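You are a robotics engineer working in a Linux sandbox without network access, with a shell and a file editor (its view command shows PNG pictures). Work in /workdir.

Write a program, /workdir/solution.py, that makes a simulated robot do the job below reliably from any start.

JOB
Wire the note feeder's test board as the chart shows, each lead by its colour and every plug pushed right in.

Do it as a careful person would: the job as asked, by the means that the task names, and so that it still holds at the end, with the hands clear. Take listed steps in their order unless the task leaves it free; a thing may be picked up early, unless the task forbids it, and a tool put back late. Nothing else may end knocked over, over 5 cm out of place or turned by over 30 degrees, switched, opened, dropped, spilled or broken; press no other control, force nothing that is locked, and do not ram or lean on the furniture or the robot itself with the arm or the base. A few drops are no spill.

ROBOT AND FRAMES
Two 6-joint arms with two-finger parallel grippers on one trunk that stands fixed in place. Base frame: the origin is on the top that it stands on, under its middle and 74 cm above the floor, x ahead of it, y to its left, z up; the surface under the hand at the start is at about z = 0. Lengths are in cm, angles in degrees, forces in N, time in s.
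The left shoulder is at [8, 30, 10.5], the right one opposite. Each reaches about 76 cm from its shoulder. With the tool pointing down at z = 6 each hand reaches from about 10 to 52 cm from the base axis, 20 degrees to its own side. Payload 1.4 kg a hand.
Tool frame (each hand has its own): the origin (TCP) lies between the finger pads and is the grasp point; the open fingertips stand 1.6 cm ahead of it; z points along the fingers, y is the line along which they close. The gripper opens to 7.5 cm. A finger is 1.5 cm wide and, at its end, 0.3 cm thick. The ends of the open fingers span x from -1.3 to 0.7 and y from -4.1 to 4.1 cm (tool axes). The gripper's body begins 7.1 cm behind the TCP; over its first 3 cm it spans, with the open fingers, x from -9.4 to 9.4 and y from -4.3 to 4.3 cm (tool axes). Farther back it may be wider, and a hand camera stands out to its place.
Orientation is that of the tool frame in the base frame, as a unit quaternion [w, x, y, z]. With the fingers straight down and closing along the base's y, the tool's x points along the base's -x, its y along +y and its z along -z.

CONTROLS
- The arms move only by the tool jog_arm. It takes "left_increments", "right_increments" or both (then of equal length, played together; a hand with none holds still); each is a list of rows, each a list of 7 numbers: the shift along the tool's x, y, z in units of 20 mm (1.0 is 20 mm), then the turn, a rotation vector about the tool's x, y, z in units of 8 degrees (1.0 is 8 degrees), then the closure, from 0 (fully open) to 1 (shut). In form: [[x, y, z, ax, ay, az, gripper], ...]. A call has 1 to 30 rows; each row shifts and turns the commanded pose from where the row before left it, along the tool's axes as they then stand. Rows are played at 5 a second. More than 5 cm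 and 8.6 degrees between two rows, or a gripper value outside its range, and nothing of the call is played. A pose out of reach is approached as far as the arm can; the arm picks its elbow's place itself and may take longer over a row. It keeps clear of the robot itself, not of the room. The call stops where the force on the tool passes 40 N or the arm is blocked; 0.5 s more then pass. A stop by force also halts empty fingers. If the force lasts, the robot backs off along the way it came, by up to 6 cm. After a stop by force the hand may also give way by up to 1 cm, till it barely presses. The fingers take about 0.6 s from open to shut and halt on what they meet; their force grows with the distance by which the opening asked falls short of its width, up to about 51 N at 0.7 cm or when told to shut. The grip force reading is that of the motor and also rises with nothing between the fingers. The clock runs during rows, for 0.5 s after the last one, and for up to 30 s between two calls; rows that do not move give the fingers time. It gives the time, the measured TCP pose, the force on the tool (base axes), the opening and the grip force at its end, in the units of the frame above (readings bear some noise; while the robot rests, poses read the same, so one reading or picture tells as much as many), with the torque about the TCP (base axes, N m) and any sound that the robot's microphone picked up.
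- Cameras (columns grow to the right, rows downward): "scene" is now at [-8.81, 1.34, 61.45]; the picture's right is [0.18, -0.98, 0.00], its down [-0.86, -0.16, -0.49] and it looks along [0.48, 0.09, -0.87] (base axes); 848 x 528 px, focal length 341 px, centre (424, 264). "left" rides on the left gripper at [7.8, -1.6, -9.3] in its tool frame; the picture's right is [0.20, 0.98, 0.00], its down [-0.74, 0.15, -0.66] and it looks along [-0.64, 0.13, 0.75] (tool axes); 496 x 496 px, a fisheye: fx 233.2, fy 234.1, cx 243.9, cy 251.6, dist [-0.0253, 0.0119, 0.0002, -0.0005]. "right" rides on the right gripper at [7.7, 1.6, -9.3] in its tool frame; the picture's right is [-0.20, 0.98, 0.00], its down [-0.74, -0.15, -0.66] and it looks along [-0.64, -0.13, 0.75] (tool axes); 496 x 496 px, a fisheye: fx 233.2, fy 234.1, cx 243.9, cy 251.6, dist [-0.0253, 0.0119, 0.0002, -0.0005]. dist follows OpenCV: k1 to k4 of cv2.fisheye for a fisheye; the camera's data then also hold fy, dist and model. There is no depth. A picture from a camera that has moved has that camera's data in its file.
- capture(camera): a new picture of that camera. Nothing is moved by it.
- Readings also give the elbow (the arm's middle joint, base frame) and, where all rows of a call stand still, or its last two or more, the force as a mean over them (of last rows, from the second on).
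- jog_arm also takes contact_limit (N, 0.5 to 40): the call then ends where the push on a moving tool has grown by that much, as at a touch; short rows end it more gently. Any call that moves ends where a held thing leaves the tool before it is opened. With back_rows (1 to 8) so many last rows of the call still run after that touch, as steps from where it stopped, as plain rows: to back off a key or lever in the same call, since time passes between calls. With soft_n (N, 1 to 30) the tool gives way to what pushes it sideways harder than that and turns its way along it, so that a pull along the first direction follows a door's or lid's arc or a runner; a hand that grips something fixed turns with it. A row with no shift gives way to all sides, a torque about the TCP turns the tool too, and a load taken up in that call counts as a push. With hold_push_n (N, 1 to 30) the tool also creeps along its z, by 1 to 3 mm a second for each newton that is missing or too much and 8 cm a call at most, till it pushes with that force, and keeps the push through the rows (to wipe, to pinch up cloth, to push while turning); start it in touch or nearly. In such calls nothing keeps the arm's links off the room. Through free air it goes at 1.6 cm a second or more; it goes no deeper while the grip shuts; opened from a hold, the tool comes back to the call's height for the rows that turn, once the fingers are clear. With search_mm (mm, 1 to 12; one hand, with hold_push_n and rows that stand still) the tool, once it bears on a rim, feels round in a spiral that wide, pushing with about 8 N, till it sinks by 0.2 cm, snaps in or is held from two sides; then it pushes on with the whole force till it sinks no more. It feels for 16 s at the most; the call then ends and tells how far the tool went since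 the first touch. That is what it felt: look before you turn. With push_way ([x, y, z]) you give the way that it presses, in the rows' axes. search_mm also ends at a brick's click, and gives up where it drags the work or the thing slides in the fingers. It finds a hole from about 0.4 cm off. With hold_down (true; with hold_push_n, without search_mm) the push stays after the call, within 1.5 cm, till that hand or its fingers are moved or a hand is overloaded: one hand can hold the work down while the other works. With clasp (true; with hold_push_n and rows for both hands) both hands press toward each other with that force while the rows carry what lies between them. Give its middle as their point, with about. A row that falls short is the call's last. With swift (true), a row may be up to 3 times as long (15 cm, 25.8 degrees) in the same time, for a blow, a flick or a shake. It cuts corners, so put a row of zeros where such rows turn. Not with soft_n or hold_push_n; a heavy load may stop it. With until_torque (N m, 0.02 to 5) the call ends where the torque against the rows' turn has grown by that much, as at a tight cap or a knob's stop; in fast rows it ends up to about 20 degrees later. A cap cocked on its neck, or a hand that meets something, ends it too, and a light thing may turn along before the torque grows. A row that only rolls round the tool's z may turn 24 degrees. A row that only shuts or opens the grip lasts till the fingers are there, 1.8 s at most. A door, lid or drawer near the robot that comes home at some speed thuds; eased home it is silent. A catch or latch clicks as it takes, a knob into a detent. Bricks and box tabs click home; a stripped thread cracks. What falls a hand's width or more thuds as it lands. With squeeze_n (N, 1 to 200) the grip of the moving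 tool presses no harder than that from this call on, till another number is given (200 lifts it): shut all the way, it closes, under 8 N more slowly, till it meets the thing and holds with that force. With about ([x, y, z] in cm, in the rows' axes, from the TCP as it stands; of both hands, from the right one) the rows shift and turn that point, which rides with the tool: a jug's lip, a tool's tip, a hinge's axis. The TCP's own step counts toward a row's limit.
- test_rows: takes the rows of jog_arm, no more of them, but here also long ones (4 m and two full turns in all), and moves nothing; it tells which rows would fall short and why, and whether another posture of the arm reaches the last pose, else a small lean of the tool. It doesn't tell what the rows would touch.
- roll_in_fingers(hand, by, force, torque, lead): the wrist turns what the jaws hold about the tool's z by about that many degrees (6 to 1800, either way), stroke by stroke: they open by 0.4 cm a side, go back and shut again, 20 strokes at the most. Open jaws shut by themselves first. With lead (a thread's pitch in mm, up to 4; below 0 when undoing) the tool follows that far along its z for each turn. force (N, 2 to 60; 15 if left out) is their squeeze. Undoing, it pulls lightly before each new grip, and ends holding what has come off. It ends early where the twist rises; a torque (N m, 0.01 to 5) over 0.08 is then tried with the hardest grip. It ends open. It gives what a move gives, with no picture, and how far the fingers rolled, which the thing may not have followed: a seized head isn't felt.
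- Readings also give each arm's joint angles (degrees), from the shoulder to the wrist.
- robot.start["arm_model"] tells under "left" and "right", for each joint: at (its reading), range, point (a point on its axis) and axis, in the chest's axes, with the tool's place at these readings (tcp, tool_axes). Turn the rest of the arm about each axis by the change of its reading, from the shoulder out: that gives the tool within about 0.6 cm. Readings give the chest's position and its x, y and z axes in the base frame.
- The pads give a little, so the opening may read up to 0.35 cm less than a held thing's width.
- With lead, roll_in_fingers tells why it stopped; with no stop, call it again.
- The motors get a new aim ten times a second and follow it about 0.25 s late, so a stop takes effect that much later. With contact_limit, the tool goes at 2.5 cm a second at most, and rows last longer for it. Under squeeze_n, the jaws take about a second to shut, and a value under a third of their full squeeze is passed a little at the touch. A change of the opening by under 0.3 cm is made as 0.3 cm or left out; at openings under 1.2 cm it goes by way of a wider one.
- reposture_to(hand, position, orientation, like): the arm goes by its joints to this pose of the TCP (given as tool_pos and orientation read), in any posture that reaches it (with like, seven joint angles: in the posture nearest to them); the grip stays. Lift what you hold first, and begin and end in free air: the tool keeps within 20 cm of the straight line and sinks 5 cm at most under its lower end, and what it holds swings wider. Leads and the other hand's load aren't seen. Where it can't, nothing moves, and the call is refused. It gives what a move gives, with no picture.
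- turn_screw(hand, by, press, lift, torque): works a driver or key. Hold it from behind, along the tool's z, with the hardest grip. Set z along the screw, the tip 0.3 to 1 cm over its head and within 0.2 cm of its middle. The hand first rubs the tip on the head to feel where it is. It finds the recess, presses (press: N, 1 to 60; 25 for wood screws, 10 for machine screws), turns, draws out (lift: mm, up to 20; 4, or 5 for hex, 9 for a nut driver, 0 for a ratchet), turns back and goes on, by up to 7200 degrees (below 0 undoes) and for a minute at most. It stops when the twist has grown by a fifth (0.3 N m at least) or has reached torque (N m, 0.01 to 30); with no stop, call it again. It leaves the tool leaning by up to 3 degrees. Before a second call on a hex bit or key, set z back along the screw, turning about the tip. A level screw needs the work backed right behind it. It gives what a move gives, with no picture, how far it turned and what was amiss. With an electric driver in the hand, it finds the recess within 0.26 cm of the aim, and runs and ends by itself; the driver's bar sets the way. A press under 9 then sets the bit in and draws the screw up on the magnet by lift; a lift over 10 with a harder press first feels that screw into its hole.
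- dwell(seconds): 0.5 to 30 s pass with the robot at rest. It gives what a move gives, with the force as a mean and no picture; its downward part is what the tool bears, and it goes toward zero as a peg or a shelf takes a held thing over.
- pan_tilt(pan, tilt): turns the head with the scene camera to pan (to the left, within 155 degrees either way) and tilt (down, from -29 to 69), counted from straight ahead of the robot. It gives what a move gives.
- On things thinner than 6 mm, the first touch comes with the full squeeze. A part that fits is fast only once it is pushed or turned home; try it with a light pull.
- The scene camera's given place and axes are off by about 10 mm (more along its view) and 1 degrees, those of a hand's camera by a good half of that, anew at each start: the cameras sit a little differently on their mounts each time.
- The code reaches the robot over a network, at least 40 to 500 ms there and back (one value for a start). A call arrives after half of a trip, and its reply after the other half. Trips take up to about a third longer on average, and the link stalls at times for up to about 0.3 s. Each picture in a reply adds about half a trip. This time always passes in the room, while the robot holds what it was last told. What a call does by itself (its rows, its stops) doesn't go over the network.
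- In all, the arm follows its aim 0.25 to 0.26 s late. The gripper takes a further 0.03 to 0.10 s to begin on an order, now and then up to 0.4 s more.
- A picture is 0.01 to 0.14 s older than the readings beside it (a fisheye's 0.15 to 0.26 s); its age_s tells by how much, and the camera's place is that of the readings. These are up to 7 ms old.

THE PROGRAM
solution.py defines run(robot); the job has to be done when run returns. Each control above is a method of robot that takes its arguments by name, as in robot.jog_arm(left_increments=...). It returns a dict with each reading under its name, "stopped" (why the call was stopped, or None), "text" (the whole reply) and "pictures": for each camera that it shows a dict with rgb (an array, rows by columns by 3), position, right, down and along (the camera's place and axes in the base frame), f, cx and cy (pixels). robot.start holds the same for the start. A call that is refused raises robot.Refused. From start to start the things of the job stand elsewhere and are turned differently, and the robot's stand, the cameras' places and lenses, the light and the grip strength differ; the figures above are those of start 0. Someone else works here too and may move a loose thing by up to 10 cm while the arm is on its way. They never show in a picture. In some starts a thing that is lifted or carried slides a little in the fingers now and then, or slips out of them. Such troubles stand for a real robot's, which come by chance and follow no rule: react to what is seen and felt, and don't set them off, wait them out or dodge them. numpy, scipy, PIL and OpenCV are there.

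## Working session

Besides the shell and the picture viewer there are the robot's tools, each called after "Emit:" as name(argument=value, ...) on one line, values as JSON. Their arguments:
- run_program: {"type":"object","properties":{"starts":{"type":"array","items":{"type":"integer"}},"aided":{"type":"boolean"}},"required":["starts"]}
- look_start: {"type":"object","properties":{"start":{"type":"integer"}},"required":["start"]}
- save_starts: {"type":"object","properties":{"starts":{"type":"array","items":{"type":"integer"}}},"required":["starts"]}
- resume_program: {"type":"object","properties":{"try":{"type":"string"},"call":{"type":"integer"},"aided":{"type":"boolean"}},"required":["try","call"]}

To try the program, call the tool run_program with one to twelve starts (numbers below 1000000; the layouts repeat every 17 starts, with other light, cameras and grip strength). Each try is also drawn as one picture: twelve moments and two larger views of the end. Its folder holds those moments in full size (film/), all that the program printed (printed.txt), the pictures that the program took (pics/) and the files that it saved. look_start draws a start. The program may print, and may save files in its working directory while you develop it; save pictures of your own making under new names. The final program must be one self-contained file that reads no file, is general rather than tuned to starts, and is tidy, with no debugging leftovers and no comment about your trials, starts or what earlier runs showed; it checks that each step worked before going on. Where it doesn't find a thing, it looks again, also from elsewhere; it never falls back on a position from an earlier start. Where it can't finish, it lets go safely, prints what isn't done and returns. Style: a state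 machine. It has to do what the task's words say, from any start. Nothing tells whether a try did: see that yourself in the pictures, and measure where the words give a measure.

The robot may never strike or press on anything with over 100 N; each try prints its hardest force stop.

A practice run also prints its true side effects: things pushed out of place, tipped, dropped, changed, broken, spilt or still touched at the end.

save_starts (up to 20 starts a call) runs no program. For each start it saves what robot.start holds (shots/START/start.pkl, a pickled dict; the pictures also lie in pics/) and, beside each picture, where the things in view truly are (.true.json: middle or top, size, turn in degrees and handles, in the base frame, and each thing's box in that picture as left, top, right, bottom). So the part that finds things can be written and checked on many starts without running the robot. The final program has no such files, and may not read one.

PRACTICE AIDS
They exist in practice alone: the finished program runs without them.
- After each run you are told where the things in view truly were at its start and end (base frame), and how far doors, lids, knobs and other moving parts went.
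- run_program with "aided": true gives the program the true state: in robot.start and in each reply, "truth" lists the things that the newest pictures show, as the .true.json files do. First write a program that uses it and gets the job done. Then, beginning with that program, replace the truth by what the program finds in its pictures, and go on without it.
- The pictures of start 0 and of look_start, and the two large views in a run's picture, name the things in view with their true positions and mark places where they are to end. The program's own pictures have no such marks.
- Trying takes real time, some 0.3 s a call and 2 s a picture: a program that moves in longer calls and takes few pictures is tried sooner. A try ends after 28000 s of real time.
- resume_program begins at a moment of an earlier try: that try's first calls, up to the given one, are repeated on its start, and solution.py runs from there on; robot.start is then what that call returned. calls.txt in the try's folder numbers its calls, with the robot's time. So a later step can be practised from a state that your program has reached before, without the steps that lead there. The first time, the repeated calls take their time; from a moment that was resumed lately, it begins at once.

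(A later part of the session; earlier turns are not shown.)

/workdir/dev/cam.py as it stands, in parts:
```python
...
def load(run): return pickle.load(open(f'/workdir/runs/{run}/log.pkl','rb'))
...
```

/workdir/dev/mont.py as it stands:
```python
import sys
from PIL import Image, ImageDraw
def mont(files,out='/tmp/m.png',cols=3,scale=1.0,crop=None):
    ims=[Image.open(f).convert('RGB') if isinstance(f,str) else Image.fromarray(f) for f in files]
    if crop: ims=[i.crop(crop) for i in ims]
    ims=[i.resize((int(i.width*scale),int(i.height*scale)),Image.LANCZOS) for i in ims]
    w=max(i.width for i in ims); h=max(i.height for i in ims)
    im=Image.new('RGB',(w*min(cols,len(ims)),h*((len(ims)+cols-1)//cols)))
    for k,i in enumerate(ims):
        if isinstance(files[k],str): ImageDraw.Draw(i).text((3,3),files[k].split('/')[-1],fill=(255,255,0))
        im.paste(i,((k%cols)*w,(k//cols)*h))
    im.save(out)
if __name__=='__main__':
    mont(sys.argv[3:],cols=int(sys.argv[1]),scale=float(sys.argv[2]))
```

```bash
cd /workdir; ls; ls dev runs; cat dev/lib0.py
```

```text
dev
pics
runs
shots
solution.py
start0
dev:
b1.py
b2.py
b3.py
cal2.py
cal_s2.pkl
cam.py
chk.py
e1.py
e2.py
e3.py
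e4.py
e5.py
kin1.py
lib0.py
mont.py
show.py

runs:
002_start2
003_start2
004_start2
005_start2
006_start2
import math, time, pickle
import numpy as np
import cv2
from scipy.spatial.transform import Rotation as Rot

def unit(v):
    v=np.asarray(v,float); return v/np.linalg.norm(v)
def quat_R(q):
    return Rot.from_quat([q[1],q[2],q[3],q[0]]).as_matrix()
def rv(v): return Rot.from_rotvec(v).as_matrix()
def frame(z,x):
    z=unit(z); x=unit(np.asarray(x,float)-np.dot(x,z)*z)
    return np.column_stack([x,np.cross(z,x),z])
DOWN=np.array([0,0,-1.])
def az(a): return np.array([math.cos(math.radians(a)),math.sin(math.radians(a)),0.])

class Chain:
    def __init__(s,m,chest):
        k=[0,1,3,4,5,6]
        s.at=np.radians(np.array(m['at'])[k]); s.rng=np.radians(np.array(m['range'])[k])
        s.pt=np.array(m['point'])[k]+chest; s.ax=np.array([unit(m['axis'][i]) for i in k])
        s.tcp=np.array(m['tcp'])+chest; s.R0=Rot.from_matrix(np.array(m['tool_axes']).T).as_matrix()
    def fk(s,q):
        R=np.eye(3); t=np.zeros(3); P=[];A=[]
        for i in range(6):
            P.append(R@s.pt[i]+t); A.append(R@s.ax[i])
            Ri=cv2.Rodrigues(s.ax[i]*(q[i]-s.at[i]))[0]
            t=t+R@(s.pt[i]-Ri@s.pt[i]); R=R@Ri
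        return R@s.tcp+t,R@s.R0,np.array(P),np.array(A)
    def ik(s,p,R,q0=None,n=40):
        q=np.array(s.at if q0 is None else q0,float)
        for _ in range(n):
            t,Rt,P,A=s.fk(q)
            e=np.r_[p-t,15*cv2.Rodrigues(R@Rt.T)[0].ravel()]
            if np.linalg.norm(e)<0.02: return q,True
            J=np.vstack([np.cross(A,t-P).T,15*A.T])
            d=J.T@np.linalg.solve(J@J.T+0.5*np.eye(6),e)
            q=q+d*min(1,0.4/np.abs(d).max())
        return q,False
    def margin(s,q): return np.degrees(np.minimum(q-s.rng[:,0],s.rng[:,1]-q))

class Bot:
    def __init__(s,robot):
        s.r=robot; s.last=robot.start; s.log=[]
        s.cmd={h:s.pose(h) for h in('left','right')}; s.grip={h:max(0,1-s.last[h+'_width']/7.5) for h in('left','right')}
        s.n=0
        s.chain={h:Chain(robot.start['arm_model'][h],np.array(robot.start['chest position'])) for h in('left','right')} if 'arm_model' in robot.start else None
    def q(s,h): return np.radians(np.array(s.last[h+'_joint angles'])[[0,1,3,4,5,6]])
    def check(s,h,p,R):
        p0,R0=s.cmd[h]; w=Rot.from_matrix(R0.T@R).as_rotvec(); q=s.q(h); worst=99
        for f in np.linspace(0,1,9)[1:]:
            q,ok=s.chain[h].ik(p0+(p-p0)*f,R0@rv(w*f),q)
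            worst=min(worst,s.chain[h].margin(q).min() if ok else -99)
        return worst
    def pose(s,h): return np.array(s.last[h+'_tool_pos'],float),quat_R(s.last[h+'_orientation'])
    def rows(s,h,p,R,step=2.5,rstep=7,g=None):
        p0,R0=s.cmd[h]; g=s.grip[h] if g is None else g
        w=Rot.from_matrix(R0.T@R).as_rotvec()
        n=max(1,int(math.ceil(max(np.linalg.norm(p-p0)/step,np.degrees(np.linalg.norm(w))/rstep))))
        out=[]
        for i in range(n):
            Ri=R0@rv(w*i/n)
            out.append([*(Ri.T@(p-p0)/n/2),*(np.degrees(w)/n/8),g])
        return out
    def go(s,h,p,R,step=2.5,rstep=7,g=None,tail=0,**kw):
        p=np.asarray(p,float)
        if s.chain:
            m=s.check(h,p,R)
            if m<1: print('SKIP out of reach',h,p,m); return s.last
        rows=s.rows(h,p,R,step,rstep,g)
        if g is not None: s.grip[h]=g
        rows+= [[0]*6+[s.grip[h]]]*tail
        for i in range(0,len(rows),30):
            s.call('jog_arm',**{h+'_increments':[[float(x) for x in r] for r in rows[i:i+30]]},**kw)
            if s.last['stopped']: break
        s.cmd[h]=(p,R)
        pm,Rm=s.pose(h)
        if s.last['stopped'] or any('out of reach' in k for k in s.last): s.cmd[h]=(pm,Rm); print([ (k,v) for k,v in s.last.items() if 'reach' in k])
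        print(f"go {h} t={s.last['time']} to {p.round(2)} err {(pm-p).round(2)} rot {np.degrees(Rot.from_matrix(Rm@R.T).as_rotvec()).round(1)} F {s.last[h+'_force']} w {s.last[h+'_width']} q {s.last[h+'_joint angles']} stop {s.last['stopped']}")
        return s.last
    def call(s,name,**kw):
        t=time.time()
        r=getattr(s.r,name)(**kw); s.n+=1
        if 'left_tool_pos' in r: s.last=r
        s.log.append((name,kw,{k:v for k,v in r.items()},time.time()-t))
        return r
    def cap(s,c): return s.call('capture',camera=c)
    def save(s,name='log.pkl'): pickle.dump(s.log,open(name,'wb'))

def pick(yaw,a,sx):
    dd=az(yaw); a=math.radians(a)
    return frame(math.cos(a)*DOWN+math.sin(a)*dd, sx*dd)
def ins(haz,a,sx):
    a=math.radians(a)
    return frame(math.sin(a)*DOWN+math.cos(a)*az(haz), sx*DOWN)
def plugs(r,name='plug'):
    return [(t['name'],t['centre'],t.get('yaw'),t.get('tilt'),t.get('foot_top_z')) for t in r['truth'] if name in t['name']]
def solve(b,h,p,R):
    c=b.chain[h]; best=None
    for r in (b.q(h)[5],0,-1.6,1.6):
        q0=c.at.copy(); q0[5]=r
        q,ok=c.ik(np.array(p,float),R,q0)
        q=(q+np.pi)%(2*np.pi)-np.pi
        if ok and (best is None or c.margin(q).min()>c.margin(best).min()): best=q
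    return best
def goq(b,h,q1,g=None,tail=0,step=2.5,rstep=7,quiet=False,**kw):
    c=b.chain[h]; p0,R0=b.cmd[h]; q0,ok=c.ik(p0,R0,b.q(h))
    if g is not None: b.grip[h]=g
    n=1
    while True:
        P=[(p0,R0)]+[c.fk(q0+(q1-q0)*(i+1)/n)[:2] for i in range(n)]
        rows=[[*(a[1].T@(e[0]-a[0])/2),*(np.degrees(Rot.from_matrix(a[1].T@e[1]).as_rotvec())/8),b.grip[h]] for a,e in zip(P,P[1:])]
        A=np.array(rows); m=max(np.linalg.norm(A[:,:3],axis=1).max()*2/step,np.linalg.norm(A[:,3:6],axis=1).max()*8/rstep)
        if m<=1: break
        n=int(n*m)+1
    rows+=[[0]*6+[b.grip[h]]]*tail
    for i in range(0,len(rows),30):
        b.call('jog_arm',**{h+'_increments':[[float(x) for x in r] for r in rows[i:i+30]]},**kw)
        if b.last['stopped']: break
    b.cmd[h]=P[-1]; pm,Rm=b.pose(h)
    b.log[-1][2]['qcmd']=q1.copy()
    if not quiet: print(f"goq {h} t={b.last['time']} to {P[-1][0].round(2)} err {(pm-P[-1][0]).round(2)} dq {np.degrees(b.q(h)-q1).round(1)} F {b.last[h+'_force']} w {b.last[h+'_width']} stop {b.last['stopped']}")
    if b.last['stopped'] or any('out of reach' in k for k in b.last): b.cmd[h]=(pm,Rm); print([ (k,v) for k,v in b.last.items() if 'reach' in k])
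def goj(b,h,p,R,**kw):
    q=solve(b,h,p,R)
    if q is None or b.chain[h].margin(q).min()<1.5: print('SKIP',h,p,None if q is None else np.degrees(q).round()); return False
    goq(b,h,q,**kw); return True
```

```bash
cd /workdir/dev; cat cal2.py; echo ------; cat e5.py; echo ------; cat cam.py; echo -----; cat show.py
```

```text
CAL=dict(mount=np.array([0.32,0.04,0.41,-0.24,-0.16,0.78]),off=np.radians([0.15,0.09,0.18,0.85,0.93,-0.8]),b=np.array([0.36,-0.28,-0.73,0.11,-0.44,-0.03]))
def true_fk(b,q):
    t,R,_,_=b.chain['left'].fk(q+CAL['off']); Rb=rv(np.radians(CAL['b'][3:]))
    return Rb@(t-[30,30,5])+[30,30,5]+CAL['b'][:3],Rb@R
def true_ik(b,p,R):
    Rb=rv(np.radians(CAL['b'][3:]))
    q=solve(b,'left',Rb.T@(np.array(p)-CAL['b'][:3]-[30,30,5])+[30,30,5],Rb.T@R)
    if q is None or b.chain['left'].margin(q-CAL['off']).min()<1.5: raise RuntimeError(f'unreachable {p} {None if q is None else np.degrees(q).round()}')
    return q-CAL['off']
def qm(b,h='left'): return b.chain[h].ik(*b.pose(h),b.q(h))[0]
def here(b): return true_fk(b,qm(b))
def mv(b,p,R,fine=0,**kw):
    q=true_ik(b,p,R); qc=q.copy()
    goq(b,'left',qc,quiet=True,**kw)
    kw.pop('tail',None)
    for i in range(fine):
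        if np.linalg.norm(here(b)[0]-p)<0.08: break
        qc=qc+(q-qm(b)); goq(b,'left',qc,quiet=True,**kw)
    t,Rt=here(b)
    print('mv',b.n,np.round(p,2),'err',(t-p).round(2),np.degrees(Rot.from_matrix(Rt@R.T).as_rotvec()).round(1),'F',b.last['left_force'],'w',b.last['left_width'],b.last['left_grasp_force'],b.last['stopped'])
def grip(b,g,n=1,**kw):
    b.grip['left']=g; b.call('jog_arm',left_increments=[[0,0,0,0,0,0,g]]*n,**kw); print('grip',g,b.last['left_width'],b.last['left_grasp_force'])
def look(b,*cs,name='yellow'):
    for c in cs: r=b.cap(c)
    print('   ',plugs(r,name))
CAL['b'][2]+=0.0
TIP=np.array([-0.3,0,0.5])   # point of the tool that holds the plug's axis
def mvp(b,p,R,pt=None,**kw): mv(b,np.array(p,float)-R@(TIP if pt is None else pt),R,**kw)
def path(b,poses,g=None,**kw):
    c=b.chain['left']; P=[b.cmd['left']]+[c.fk(true_ik(b,p,R))[:2] for p,R in poses]
    if g is not None: b.grip['left']=g
    rows=[[*(a[1].T@(e[0]-a[0])/2),*(np.degrees(Rot.from_matrix(a[1].T@e[1]).as_rotvec())/8),b.grip['left']] for a,e in zip(P,P[1:])]
    b.call('jog_arm',left_increments=[[float(x) for x in r] for r in rows],**kw); b.cmd['left']=P[-1]
    t,Rt=here(b); p,R=poses[-1]
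    print('path',b.n,np.round(p,2),'err',(t-p).round(2),np.degrees(Rot.from_matrix(Rt@R.T).as_rotvec()).round(1),'F',b.last['left_force'],'w',b.last['left_width'],b.last['left_grasp_force'],b.last['stopped'])
    if b.last['stopped']: b.cmd['left']=b.pose('left')
def inhand(b,r,name='yellow plug'):
    t,R=here(b); ps=[x for x in r['truth'] if x['name']==name]
    x=min(ps,key=lambda x:np.linalg.norm(np.array(x['centre'])-t))
    print('   inhand',(R.T@(np.array(x['centre'])-t)).round(2),x['centre'],'tilt',x['tilt'],'other',[(y['centre'],y['tilt']) for y in ps if y is not x])
    return np.array(x['centre'])
BU=az(-97);BV=az(-7);BO=np.array([30.6,32.2,0])
def sock(u,v,z=4.0): return BO+u*BU+v*BV+[0,0,z]
------
def run(robot):
  b=Bot(robot)
  try:
    goj(b,'right',(42,-17,7),pick(110,30,-1))
    mv(b,(34,10,12),pick(0,10,-1))
    P=np.array([36.6,0.6,0]); yaw=-7
    R=pick(yaw+180,0,1)
    R=pick(yaw,0,-1)
    # camera on the pin side needs the roll past its limit here: turn the lead first
    mv(b,P+[0,0,5],R,g=0.62,fine=1)
    mv(b,P+[0,0,8],pick(25,0,1) if False else R)
    R=pick(27,0,1)
    mv(b,P+[0,0,5],R,g=0.6,fine=1); look(b,'left')
    mv(b,P+[0,0,2.5],R,fine=1); mv(b,P+[0,0,1.0],R); look(b,'left')
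    grip(b,1,squeeze_n=20); inhand(b,b.cap('left')); b.cap('right')
    mvp(b,P+[-1,0,2.5],R)
    S=np.array([34,0,0.6]); yaw=32
    mvp(b,S+[0,0,0.3],pick(yaw,0,1),fine=2); inhand(b,b.cap('left'))
    grip(b,1,squeeze_n=3)
    for a0,a1 in ((0,20),(20,40),(40,55)):
        path(b,[(S-pick(yaw,a,1)@TIP,pick(yaw,a,1)) for a in np.linspace(a0,a1,6)[1:]]); inhand(b,b.cap('left')); b.cap('right')
    grip(b,1,squeeze_n=200); inhand(b,b.cap('left')); b.cap('right')
    mvp(b,S+[0,0,6],pick(yaw,55,1)); inhand(b,b.cap('left')); b.cap('right')
    mvp(b,(30,8,14),pick(yaw,10,1)); inhand(b,b.cap('left')); b.cap('right')
    mvp(b,(30,8,14),ins(yaw+180,55,1) if False else pick(yaw,-35,1)); inhand(b,b.cap('left')); b.cap('right'); b.cap('scene')
  finally:
    b.save()
------
from lib0 import *
class Cam:
    def __init__(s,d):
        s.rgb=d['rgb']; s.p=np.array(d['position'],float)
        s.R=Rot.from_matrix(np.column_stack([d['right'],d['down'],d['along']])).as_matrix()
        s.f=np.array([d['f'],d.get('fy',d['f'])]); s.c=np.array([d['cx'],d['cy']])
        s.k=np.array(d['dist']) if d.get('model')=='fisheye' else None
    def projc(s,Q):
        Q=np.asarray(Q,float)
        if s.k is None: return Q[...,:2]/np.maximum(Q[...,2:],1e-3)*s.f+s.c
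        r=np.maximum(np.hypot(Q[...,0],Q[...,1]),1e-9); t=np.arctan2(r,Q[...,2]); t2=t*t
        td=t*(1+t2*(s.k[0]+t2*(s.k[1]+t2*(s.k[2]+t2*s.k[3]))))
        return Q[...,:2]*(td/r)[...,None]*s.f+s.c
    def proj(s,P): return s.projc((np.asarray(P,float)-s.p)@s.R)
    def rayc(s,uv):
        m=(np.asarray(uv,float)-s.c)/s.f
        if s.k is None:
            v=np.concatenate([m,np.ones(m.shape[:-1]+(1,))],-1); return v/np.linalg.norm(v,axis=-1,keepdims=True)
        td=np.maximum(np.linalg.norm(m,axis=-1),1e-9); t=td.copy()
        for _ in range(6):
            t2=t*t; t=td/(1+t2*(s.k[0]+t2*(s.k[1]+t2*(s.k[2]+t2*s.k[3]))))
        return np.concatenate([m*(np.sin(t)/td)[...,None],np.cos(t)[...,None]],-1)
    def ray(s,uv): return s.rayc(uv)@s.R.T
    def hit(s,uv,z):
        v=s.ray(uv); return s.p+v*((z-s.p[2])/v[...,2])[...,None]
    def sample(s,P,img=None):
        uv=s.proj(P).astype(np.float32)
        return cv2.remap(s.rgb if img is None else img,uv[...,0],uv[...,1],cv2.INTER_LINEAR)
def load(run): return pickle.load(open(f'/workdir/runs/{run}/log.pkl','rb'))
def shots(L,camera='left'):
    out=[]; last=None
    for n,kw,r,t in L:
        if 'left_tool_pos' in r: last=r
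        if n=='capture' and kw['camera']==camera: out.append((Cam(r['pictures'][camera]),last,r))
    return out
-----
import sys,glob,os
from mont import mont
import numpy as np
from PIL import Image, ImageDraw
def L(f,g=0.7,crop=None):
    a=np.array(Image.open(f).convert('RGB'))/255.
    if 'scene' not in f: a=np.rot90(a,2)
    im=Image.fromarray((a**g*255).astype(np.uint8))
    if crop: im=im.crop(crop)
    ImageDraw.Draw(im).text((3,3),os.path.basename(f)[:-4],fill=(255,255,0))
    return np.array(im)
if __name__=='__main__':
    import argparse
    ap=argparse.ArgumentParser(); ap.add_argument('run'); ap.add_argument('cam'); ap.add_argument('-c',type=int,default=4); ap.add_argument('-s',type=float,default=0.8)
    ap.add_argument('-r',default='1:'); ap.add_argument('-k',default=None); ap.add_argument('-o',default='/tmp/m.png'); ap.add_argument('-n',default=None); ap.add_argument('-g',type=float,default=0.7)
    a=ap.parse_args()
    d=glob.glob(f'/workdir/runs/{a.run}*')[0]
    fs=sorted([f for c in a.cam.split(',') for f in glob.glob(f'{d}/pics/*_{c}.png')],key=lambda f:int(os.path.basename(f).split('_')[0]))
    if a.n: fs=[f for f in fs if int(os.path.basename(f).split('_')[0]) in eval(a.n)]
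    else: fs=eval(f'fs[{a.r}]')
    mont([L(f,a.g,eval(a.k) if a.k else None) for f in fs],cols=a.c,scale=a.s,out=a.o); print(len(fs))
```

View /workdir/start0/pics/000_scene.png

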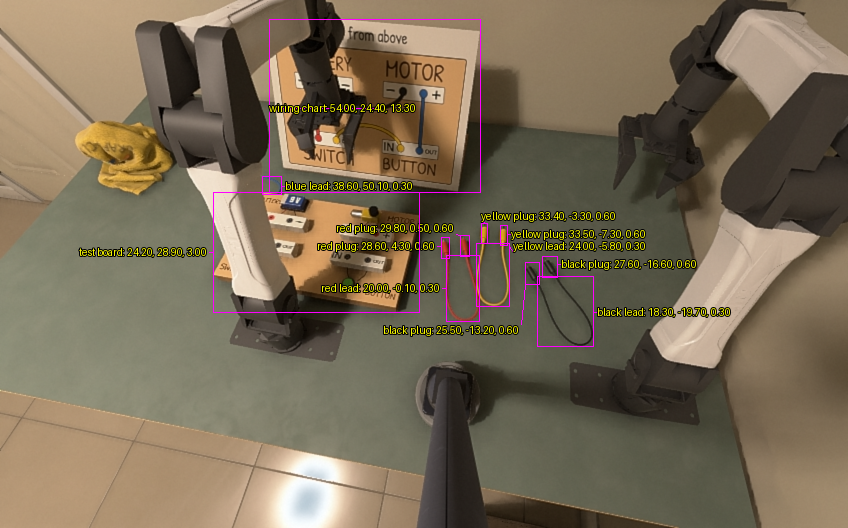

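```bash
cd /workdir; ls shots/0 shots/0/pics; python3 - <<'E'
import json,glob
for s in range(17):
    T={}
    for f in glob.glob(f'shots/{s}/pics/*.true.json'):
        d=json.load(open(f))
        d=d if isinstance(d,list) else d.get('things',d)
        for t in d:
            T[(t['name'],tuple(t.get('centre',t.get('top',[]))))]=t
    print(s,' | '.join(f"{k[0].replace(' plug','P').replace(' lead','L')} {k[1][0]:.0f},{k[1][1]:.0f}"+(f" y{t.get('yaw')}" if 'board' in k[0] or 'chart' in k[0] else '') for k,t in sorted(T.items())))
E
cat dev/kin1.py dev/b2.py dev/b3.py
```

```text
shots/0:
pics
start.pkl

shots/0/pics:
000_left.json
000_left.png
000_left.true.json
000_right.json
000_right.png
000_right.true.json
000_scene.json
000_scene.png
000_scene.true.json
0 blackL 18,-20 | blackP 26,-13 | blackP 28,-17 | blueL 39,50 | blueP 38,60 | blueP 42,59 | redL 20,-0 | redP 29,4 | redP 30,0 | test board 24,29 y-91.0 | wiring chart 54,24 y-91.0 | yellowL 24,-6 | yellowP 33,-3 | yellowP 34,-7
1 blackL 38,2 | blackP 47,-1 | blackP 47,3 | blueL 31,52 | blueP 34,61 | blueP 37,59 | redL 27,8 | redP 36,6 | redP 36,9 | test board 29,32 y-103.0 | wiring chart 59,29 y-88.0 | yellowL 28,-0 | yellowP 38,-3 | yellowP 38,1
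2 blackL 28,-13 | blackP 37,-8 | blackP 38,-12 | blueL 41,60 | blueP 44,69 | blueP 47,67 | redL 29,7 | redP 38,4 | redP 39,8 | test board 31,32 y-97.0 | wiring chart 60,34 y-84.0 | yellowL 27,-2 | yellowP 37,1 | yellowP 37,-3
3 blackL 38,-11 | blackP 45,-4 | blackP 47,-7 | blueL 41,55 | blueP 41,65 | blueP 45,64 | redL 27,6 | redP 36,9 | redP 36,5 | test board 31,32 y-88.0 | wiring chart 61,26 y-90.0 | yellowL 27,0 | yellowP 36,-3 | yellowP 37,1
4 blackL 34,-10 | blackP 44,-7 | blackP 44,-11 | blueL 48,62 | blueP 41,69 | blueP 45,71 | redL 26,6 | redP 36,4 | redP 36,8 | test board 31,32 y-97.0 | wiring chart 60,28 y-84.0 | yellowL 28,-2 | yellowP 38,0 | yellowP 38,-4
5 blackL 22,-6 | blackP 29,-13 | blackP 31,-10 | blueL 39,50 | blueP 34,58 | blueP 38,59 | redL 24,8 | redP 33,4 | redP 34,8 | test board 25,32 y-94.0 | wiring chart 54,30 y-95.0 | yellowL 23,-1 | yellowP 32,-4 | yellowP 32,0
6 blackL 27,-10 | blackP 36,-12 | blackP 36,-8 | blueL 40,62 | blueP 38,71 | blueP 42,71 | redL 28,4 | redP 37,8 | redP 38,5 | test board 30,31 y-85.0 | wiring chart 60,30 y-85.0 | yellowL 30,-2 | yellowP 39,1 | yellowP 40,-3
7 blackL 37,-12 | blackP 47,-9 | blackP 47,-13 | blueL 42,48 | blueP 37,57 | blueP 41,58 | redL 26,6 | redP 35,10 | redP 36,6 | test board 32,32 y-97.0 | wiring chart 61,30 y-91.0 | yellowL 26,1 | yellowP 35,-3 | yellowP 36,1
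8 blackL 39,-3 | blackP 47,-9 | blackP 48,-6 | blueL 48,60 | blueP 43,68 | blueP 47,70 | redL 28,5 | redP 38,3 | redP 38,7 | test board 33,29 y-96.0 | wiring chart 60,28 y-92.0 | yellowL 28,-1 | yellowP 38,-4 | yellowP 38,2
9 blackL 38,-8 | blackP 48,-6 | blackP 48,-10 | blueL 49,61 | blueP 42,68 | blueP 45,70 | redL 28,6 | redP 37,9 | redP 38,5 | test board 30,30 y-94.0 | wiring chart 61,28 y-91.0 | yellowL 29,-1 | yellowP 38,-3 | yellowP 38,1
10 blackL 20,-9 | blackP 29,-6 | blackP 30,-10 | blueL 34,52 | blueP 34,62 | blueP 38,61 | redL 28,5 | redP 38,3 | redP 38,7 | test board 32,30 y-104.0 | wiring chart 59,27 y-90.0 | yellowL 28,-2 | yellowP 38,-4 | yellowP 38,0
11 blackL 25,-15 | blackP 34,-12 | blackP 35,-16 | blueL 40,44 | blueP 37,54 | blueP 41,54 | redL 20,-1 | redP 29,4 | redP 30,0 | test board 30,27 y-78.0 | wiring chart 55,25 y-89.0 | yellowL 22,-7 | yellowP 31,-4 | yellowP 32,-8
12 blackL 35,-18 | blackP 43,-13 | blackP 45,-17 | blueL 40,52 | blueP 36,61 | blueP 40,62 | redL 25,-2 | redP 34,3 | redP 35,-1 | test board 30,26 y-100.0 | wiring chart 60,21 y-87.0 | yellowL 28,-7 | yellowP 38,-8 | yellowP 38,-4
13 blackL 39,-4 | blackP 48,-8 | blackP 49,-4 | blueL 37,62 | blueP 36,72 | blueP 40,71 | redL 29,7 | redP 38,9 | redP 39,5 | test board 34,32 y-76.0 | wiring chart 61,33 y-91.0 | yellowL 27,0 | yellowP 37,-3 | yellowP 37,1
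14 blackL 35,-7 | blackP 42,-14 | blackP 44,-11 | blueL 41,46 | blueP 39,56 | blueP 43,56 | redL 24,1 | redP 34,-1 | redP 34,3 | test board 32,25 y-101.0 | wiring chart 59,24 y-89.0 | yellowL 28,-7 | yellowP 37,-4 | yellowP 37,-8
15 blackL 35,-3 | blackP 42,4 | blackP 44,0 | blueL 43,58 | blueP 36,65 | blueP 40,67 | redL 24,9 | redP 33,6 | redP 34,10 | test board 33,32 y-82.0 | wiring chart 60,26 y-90.0 | yellowL 24,-3 | yellowP 33,1 | yellowP 34,-3
16 blackL 37,1 | blackP 46,3 | blackP 46,-1 | blueL 39,53 | blueP 43,62 | blueP 46,59 | redL 23,6 | redP 33,8 | redP 33,4 | test board 31,33 y-92.0 | wiring chart 59,31 y-88.0 | yellowL 28,-2 | yellowP 38,-4 | yellowP 38,0
from lib0 import *
d=pickle.load(open('../shots/0/start.pkl','rb'))
C={h:Chain(d['arm_model'][h],np.array(d['chest position'])) for h in('left','right')}
def tryit(h,p,R):
    c=C[h]; best=None
    for r in (0,-1.6,1.6):
        q0=c.at.copy(); q0[5]=r
        q,ok=c.ik(np.array(p,float),R,q0)
        q=(q+np.pi)%(2*np.pi)-np.pi
        if ok and (best is None or c.margin(q).min()>c.margin(best).min()): best=q
    return None if best is None else (np.degrees(best).round(0),c.margin(best).min().round(0))
def pick(yaw,a,sx):
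    dd=az(yaw); a=math.radians(a)
    return frame(math.cos(a)*DOWN+math.sin(a)*dd, sx*dd)
def ins(haz,a,sx):
    a=math.radians(a)
    return frame(math.sin(a)*DOWN+math.cos(a)*az(haz), sx*DOWN)
if __name__=='__main__':
  for sx,a in((-1,35),(1,55)):
    print('pick',sx,a)
    for h,p in (('left',(37,3,1)),('left',(30,8,1)),('left',(45,-10,1)),('left',(40,62,1)),('left',(30,52,1)),('right',(37,3,1))):
        print(h,p,[(y,(lambda r: None if r is None else int(r[1]))(tryit(h,p,pick(y,a,sx)))) for y in range(-180,180,20)])
    print('ins',sx,a)
    for p in ((22,19,7),(35,19,7),(22,40,7),(35,42,7),(28,30,7)):
        print(p,[(y,(lambda r: None if r is None else int(r[1]))(tryit('left',p,ins(y,a,sx)))) for y in range(-180,180,20)])
from cam import *
from scipy.optimize import least_squares
from scipy import ndimage as ndi
S=shots(load('004_start2'))
U=az(-97);V=az(-7);O=np.array([30.6,32.2,0]); RB=np.column_stack([U,V,[0,0,1]])
SOCK=np.array([[u,v,4.5] for v in (3,-3) for u in (-11,-7,7,11)])
def ring(c,P,win=1.6,res=0.04):
    g=np.arange(-win-1,win+1+1e-6,res); a,b=np.meshgrid(g,g)
    im=c.sample(P+a[...,None]*U+b[...,None]*V)[...,1].astype(np.float32)
    t=np.arange(-1,1+1e-6,res)*0.92; t=np.arange(-22,23)*res; r=np.hypot(*np.meshgrid(t,t))
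    T=np.clip((r-0.62)/0.12+0.5,0,1).astype(np.float32)
    m=cv2.matchTemplate(im,T,cv2.TM_CCOEFF_NORMED)
    j,i=np.unravel_index(m.argmax(),m.shape)
    if min(i,j)==0 or max(i,j)>=m.shape[0]-1: return None,0
    di=(m[j,i-1]-m[j,i+1])/(2*(m[j,i-1]+m[j,i+1]-2*m[j,i])); dj=(m[j-1,i]-m[j+1,i])/(2*(m[j-1,i]+m[j+1,i]-2*m[j,i]))
    return c.proj(P+(g[22]+(i+di)*res)*U+(g[22]+(j+dj)*res)*V),m.max()
def edges(c,z):
    out=[]
    for side,(ax,val) in enumerate([(0,-18),(0,18),(1,-10.5),(1,10.5)]):
        for t in (np.arange(-9,9.1,3) if ax==0 else [-17,-15,-3,-1,1,3,15,17]):
            s=np.arange(-1.2,1.2,0.02)*np.sign(val)
            B=np.zeros((5,len(s),3)); B[...,ax]=val+s; B[...,1-ax]=t+np.linspace(-.2,.2,5)[:,None]; B[...,2]=z
            P=O+B@RB.T
            if ((c.p-O)@RB)[ax]*np.sign(val)>abs(val)-1: continue
            im=c.sample(P).astype(float).mean(0)
            if im.max(1).min()<25: continue
            f=im[:,0]; lo=f[-10:].mean(); hi=f[:10].mean()
            if hi-lo<50 or im[:10,0].mean()<im[:10,2].mean()*1.5 or im[-10:,1].mean()<im[-10:,0].mean()*0.98: continue
            d=-ndi.gaussian_filter1d(f,3,order=1); k=d[8:-8].argmax()+8
            out.append((ax,val,c.proj(P[2,k])))
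    return out
views=[k for k in range(len(S)) if k!=17]
cams=[S[k][0] for k in views]; rep=[(c.p.copy(),c.R.copy()) for c in cams]
par=np.array([11,7,3,4.5,2.0,0,0])
def socks(par): return np.array([[u+par[5],v+par[6],par[3]] for v in (par[2],-par[2]) for u in (-par[0],-par[1],par[1],par[0])])
for it in range(3):
    obs=[];eobs=[]
    for c in cams:
        o=[]
        for k,s in enumerate(socks(par)):
            uv,sc=ring(c,O+RB@s,1.6 if it==0 else 0.3)
            if sc>0.8: o.append((k,uv))
        obs.append(o); eobs.append(edges(c,par[4]) if it else [])
    def res(x):
        par=x[:7]; out=[]
        for n,c in enumerate(cams):
            d=x[7+6*n:13+6*n]; c.p=rep[n][0]+d[:3]; c.R=rv(np.radians(d[3:]))@rep[n][1]
            for k,uv in obs[n]: out+=list(c.proj(O+RB@socks(par)[k])-uv)
            for ax,val,uv in eobs[n]:
                P=c.hit(uv,par[4]); out.append((((P-O)@RB)[ax]-val)*233/np.linalg.norm(P-c.p))
            out+=list(d*0.05)
        out.append((par[4]-2)*3)
        if it==0: out+=list((par-[11,7,3,4.5,2,0,0])*5)
        return np.array(out)
    x=least_squares(res,np.r_[par,np.zeros(6*len(cams))] if it==0 else x,loss='soft_l1',f_scale=0.5).x; r=res(x); par=x[:7]
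    print(par.round(3),np.sqrt(np.mean(r**2)),np.median(np.abs(r)))
out=[]
for n,c in enumerate(cams):
    last=S[views[n]][1]; Rt=quat_R(last['left_orientation']); d=x[7+6*n:13+6*n]
    tcp=np.array(last['left_tool_pos']); true_tcp=c.p+c.R@rep[n][1].T@(tcp-rep[n][0])
    print(views[n],len(obs[n]),len(eobs[n]),'cam d',d[:3].round(2),'rot',d[3:].round(1),'| tool',(Rt.T@d[:3]).round(2),(Rt.T@d[3:]).round(1),'tcp d',(true_tcp-tcp).round(2),last['left_joint angles'])
    out.append((len(obs[n]),last,c.p,c.R,rep[n]))
pickle.dump(out,open('cal_s2.pkl','wb'))
from cam import *
from scipy.optimize import least_squares
D=[d for d in pickle.load(open('cal_s2.pkl','rb')) if d[0]>=5]
st=pickle.load(open('../shots/2/start.pkl','rb'))
C=Chain(st['arm_model']['left'],np.array(st['chest position']))
Q=[C.ik(np.array(d[1]['left_tool_pos']),quat_R(d[1]['left_orientation']),np.radians(np.array(d[1]['left_joint angles'])[[0,1,3,4,5,6]]))[0] for d in D]
MP=np.array([7.75,-1.6,-9.32]); MR=Rot.from_matrix(np.column_stack([[.2025,.979,0],np.cross([-.643,.133,.754],[.2025,.979,0]),[-.643,.133,.754]])).as_matrix()
def torque(q):
    t,R,P,A=C.fk(q); ms=[((P[1]+P[2])/2,1.3,2),((P[2]+P[3])/2,1.0,3),(P[3],0.4,3),(P[4],.4,4),(t-12*R[:,2],1.0,6)]
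    return np.array([sum(m*9.81*np.dot(np.cross((c-P[i])/100,DOWN),A[i]) for c,m,k in ms if k>i) for i in range(6)])
T=[torque(q) for q in Q]
def model(x,q,tq,mode):
    dq=np.zeros(6)
    if 'o' in mode: dq+=np.radians(x[6:12])
    if 'g' in mode: dq+=np.radians(x[12:18])*tq
    t,R,_,_=C.fk(q+dq)
    if 'b' in mode: t=rv(np.radians(x[21:24]))@(t-[30,30,5])+[30,30,5]+x[18:21]; R=rv(np.radians(x[21:24]))@R
    return t+R@(MP+x[:3]),R@rv(np.radians(x[3:6]))@MR,t,R
for mode in ('','b','o','og','ob','ogb'):
    def res(x):
        out=[]
        for d,q,tq in zip(D,Q,T):
            p,R,_,_=model(x,q,tq,mode); out+=list(p-d[2])+list(15*Rot.from_matrix(R@d[3].T).as_rotvec())
        return np.r_[out,x*0.02]
    x=least_squares(res,np.zeros(24)).x; r=res(x)[:-24].reshape(-1,6)
    print(mode,'rms pos',r[:,:3].std(0).round(3),'rot',np.degrees(r[:,3:].std(0)/15).round(2),'\n   mount',x[:6].round(2),'off',x[6:12].round(2),'g',x[12:18].round(2),'b',x[18:].round(2))
```

```bash
cd /workdir/dev; python3 show.py 006 left,right -c 4 -s 0.8; ls ../runs/006_start2/pics; cat ../runs/006_start2/printed.txt | head -60
```

```text
22
000_left.json
000_left.png
000_right.json
000_right.png
000_scene.json
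000_scene.png
016_left.json
016_left.png
017_right.json
017_right.png
020_left.json
020_left.png
022_right.json
022_right.png
024_left.json
024_left.png
025_right.json
025_right.png
027_left.json
027_left.png
029_right.json
029_right.png
031_left.json
031_left.png
032_right.json
032_right.png
033_scene.json
033_scene.png
035_left.json
035_left.png
036_right.json
036_right.png
037_scene.json
037_scene.png
039_left.json
039_left.png
040_right.json
040_right.png
041_scene.json
041_scene.png
043_right.json
043_right.png
044_scene.json
044_scene.png
046_right.json
046_right.png
048_right.json
048_right.png
051_right.json
051_right.png
053_right.json
053_right.png
054_scene.json
054_scene.png
057_left.json
057_left.png
058_right.json
058_right.png
059_scene.json
059_scene.png
goq right t=3.7 to [ 33. -22.   9.] err [ 0.02 -0.13 -0.2 ] dq [ 0.1  0.7 -0.4  0.2  0.6  0.7] F [4.6, -2.7, 1.6] w 7.51 stop None
mv 2 [34 10 12] err [ 0.15 -0.02 -0.39] [ 0.3  1.4 -0.5] F [1.9, -1.2, 0.3] w 7.51 0.0 None
mv 4 [36.9 -3.4  5. ] err [-0.01 -0.07  0.21] [-0.4 -0.3  0. ] F [-3.7, 5.3, -0.6] w 2.83 0.0 None
mv 5 [36.9 -3.4  2.5] err [-0.08  0.03 -0.37] [0.5 0.4 0. ] F [6.0, -5.1, 0.2] w 2.83 0.1 None
mv 6 [36.9 -3.4  2. ] err [-0.01  0.05 -0.27] [0.4 0.5 0.1] F [5.6, -5.6, 1.4] w 2.83 0.1 None
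mv 7 [36.9 -3.4  1.6] err [-0.09  0.08 -0.45] [0.5 0.6 0.1] F [5.7, -6.3, 1.8] w 2.83 0.0 None
mv 8 [36.9 -3.4  1.2] err [-0.15  0.07 -0.13] [0.6 0.6 0. ] F [3.7, -2.4, 2.6] w 2.83 0.0 None
mv 9 [36.9 -3.4  0.8] err [-0.16  0.08  0.25] [0.3 0.3 0. ] F [0.3, 0.3, 2.4] w 2.83 0.0 None
mv 10 [36.9 -3.4  0.4] err [-0.12  0.1   0.65] [0.2 0.  0. ] F [5.1, -4.5, 5.6] w 2.83 0.1 None
mv 11 [36.9 -3.4  0. ] err [-0.14  0.1   1.02] [-0.2 -0.2  0. ] F [5.6, -5.2, 6.7] w 2.83 0.0 None
mv 12 [36.9 -3.4 -0.5] err [-0.12  0.08  1.48] [-0.1 -0.1  0. ] F [2.7, -2.1, 7.4] w 2.81 0.1 None
    [('yellow lead', [27.2, -2.1, 0.3], None, None, None), ('yellow plug', [36.6, 0.6, 0.6], 83.0, 90, [0.0, 1.2]), ('yellow plug', [36.9, -3.4, 0.6], -74.0, 90, [0.0, 1.2])]
mv 15 [36.9 -3.4  0.8] err [-0.15  0.11  0.31] [-0.1 -0.1  0. ] F [-5.9, 5.8, -0.5] w 2.83 0.0 None
grip 1 1.15 26.4
    [('yellow lead', [27.2, -1.9, 0.3], None, None, None), ('yellow plug', [36.6, 0.6, 0.6], 81.0, 90, [0.0, 1.2]), ('yellow plug', [36.9, -3.1, 0.6], -90.0, 90, [0.0, 1.3])]
mv 19 [34.9 -3.4  7. ] err [ 0.09  0.24 -1.12] [ 0.7  0.7 -0.1] F [-2.1, 3.1, -2.0] w 1.13 25.2 None
    [('yellow lead', [26.5, -1.5, 1.8], None, None, None), ('yellow plug', [36.6, 0.8, 0.6], -86.0, 90, [-0.1, 1.4]), ('yellow plug', [35.2, -3.0, 5.3], -105.0, 89, [4.7, 6.0])]
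mv 22 [31.9 -1.4 12. ] err [ 0.02 -0.1  -0.54] [0.1 1.  0.9] F [3.3, -3.8, 0.4] w 1.13 26.5 None
    [('yellow lead', [25.5, 1.1, 3.5], None, None, None), ('yellow plug', [36.4, 1.4, 0.7], -97.0, 88, [-0.3, 1.6]), ('yellow plug', [32.2, -1.4, 11.0], -34.0, 103, [9.8, 12.2])]
mv 25 [31.9 -1.4 20. ] err [-0.08  0.04 -0.78] [0.7 1.5 0.5] F [1.4, -1.7, 1.7] w 1.13 25.9 None
    [('yellow lead', [26.4, 1.9, 8.0], None, None, None), ('yellow plug', [36.7, 1.7, 0.9], -106.0, 74, [-0.5, 2.3]), ('yellow plug', [32.3, -1.5, 18.9], -37.0, 118, [17.1, 20.6])]
mv 29 [31.9 -1.4 28. ] err [ 0.03 -0.12 -0.7 ] [0.3 1.4 0.2] F [3.2, -4.4, 4.3] w 1.13 26.3 None
    [('yellow lead', [28.3, 0.6, 13.3], None, None, None), ('yellow plug', [37.1, 1.6, 1.6], -98.0, 53, [-0.4, 3.6]), ('yellow plug', [32.6, -1.8, 27.2], -35.0, 133, [25.0, 29.4])]
mv 33 [31.9 -1.4 38. ] err [ 0.16 -0.13 -0.56] [0.6 1.  0.1] F [-1.0, 1.5, -0.9] w 1.13 25.9 None
    [('yellow lead', [30.0, -1.9, 21.0], None, None, None), ('yellow plug', [29.9, -0.7, 4.0], -35.0, 2, [1.5, 6.5]), ('yellow plug', [32.8, -2.0, 37.7], -34.0, 158, [35.1, 40.2])]
    [('yellow lead', [30.4, -1.8, 20.9], None, None, None), ('yellow plug', [30.9, -0.5, 4.0], -36.0, 2, [1.5, 6.5]), ('yellow plug', [32.8, -2.0, 37.7], -34.0, 158, [35.1, 40.2])]
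mv 40 [31.9 -1.4 28. ] err [-0.09  0.3   0.05] [-0.2 -0.6  0.1] F [-3.2, 3.3, -5.7] w 1.13 25.9 None
    [('yellow lead', [24.9, -0.3, 15.0], None, None, None), ('yellow plug', [30.1, 0.1, 1.8], -82.0, 44, [-0.5, 4.2]), ('yellow plug', [32.4, -1.5, 27.9], -35.0, 135, [25.7, 30.2])]
mv 42 [28.9 -1.4 20. ] err [0.39 0.14 0.54] [-0.5 -1.   0.3] F [-1.9, 3.2, -2.4] w 1.13 26.1 None
    [('yellow lead', [22.1, 1.7, 9.7], None, None, None), ('yellow plug', [30.3, 0.6, 1.0], -112.0, 70, [-0.5, 2.4]), ('yellow plug', [29.8, -1.4, 20.3], -36.0, 121, [18.5, 22.1])]
mv 44 [24.9 -1.4 10. ] err [ 0.43 -0.23  0.6 ] [-1.2 -1.3 -0.4] F [-0.2, 3.4, -1.3] w 1.13 26.0 None
    [('yellow lead', [19.4, 3.0, 3.6], None, None, None), ('yellow plug', [30.1, 0.4, 0.7], -114.0, 88, [-0.3, 1.6]), ('yellow plug', [25.6, -1.5, 10.2], -60.0, 96, [9.3, 11.1])]
mv 46 [18.9  0.6  1.8] err [ 0.21  0.1  -0.26] [ 0.8 -0.2  0.6] F [2.4, -5.4, -0.3] w 1.13 26.7 None
    [('yellow lead', [19.2, 9.0, 0.4], None, None, None), ('yellow plug', [28.0, 0.9, 0.6], 40.0, 90, [0.0, 1.3]), ('yellow plug', [19.4, 1.0, 1.0], -176.0, 89, [0.3, 1.7])]
grip 0.6 3.04 0.0
mv 50 [18.9  0.6  8. ] err [ 0.22  0.31 -0.82] [1.  0.1 0.5] F [0.5, -2.3, -1.8] w 3.04 0.1 None
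    [('yellow lead', [19.2, 8.9, 0.3], None, None, None), ('yellow plug', [28.0, 0.9, 0.6], 43.0, 90, [0.0, 1.3]), ('yellow plug', [19.2, 0.5, 0.6], 24.0, 90, [0.0, 1.3])]
```

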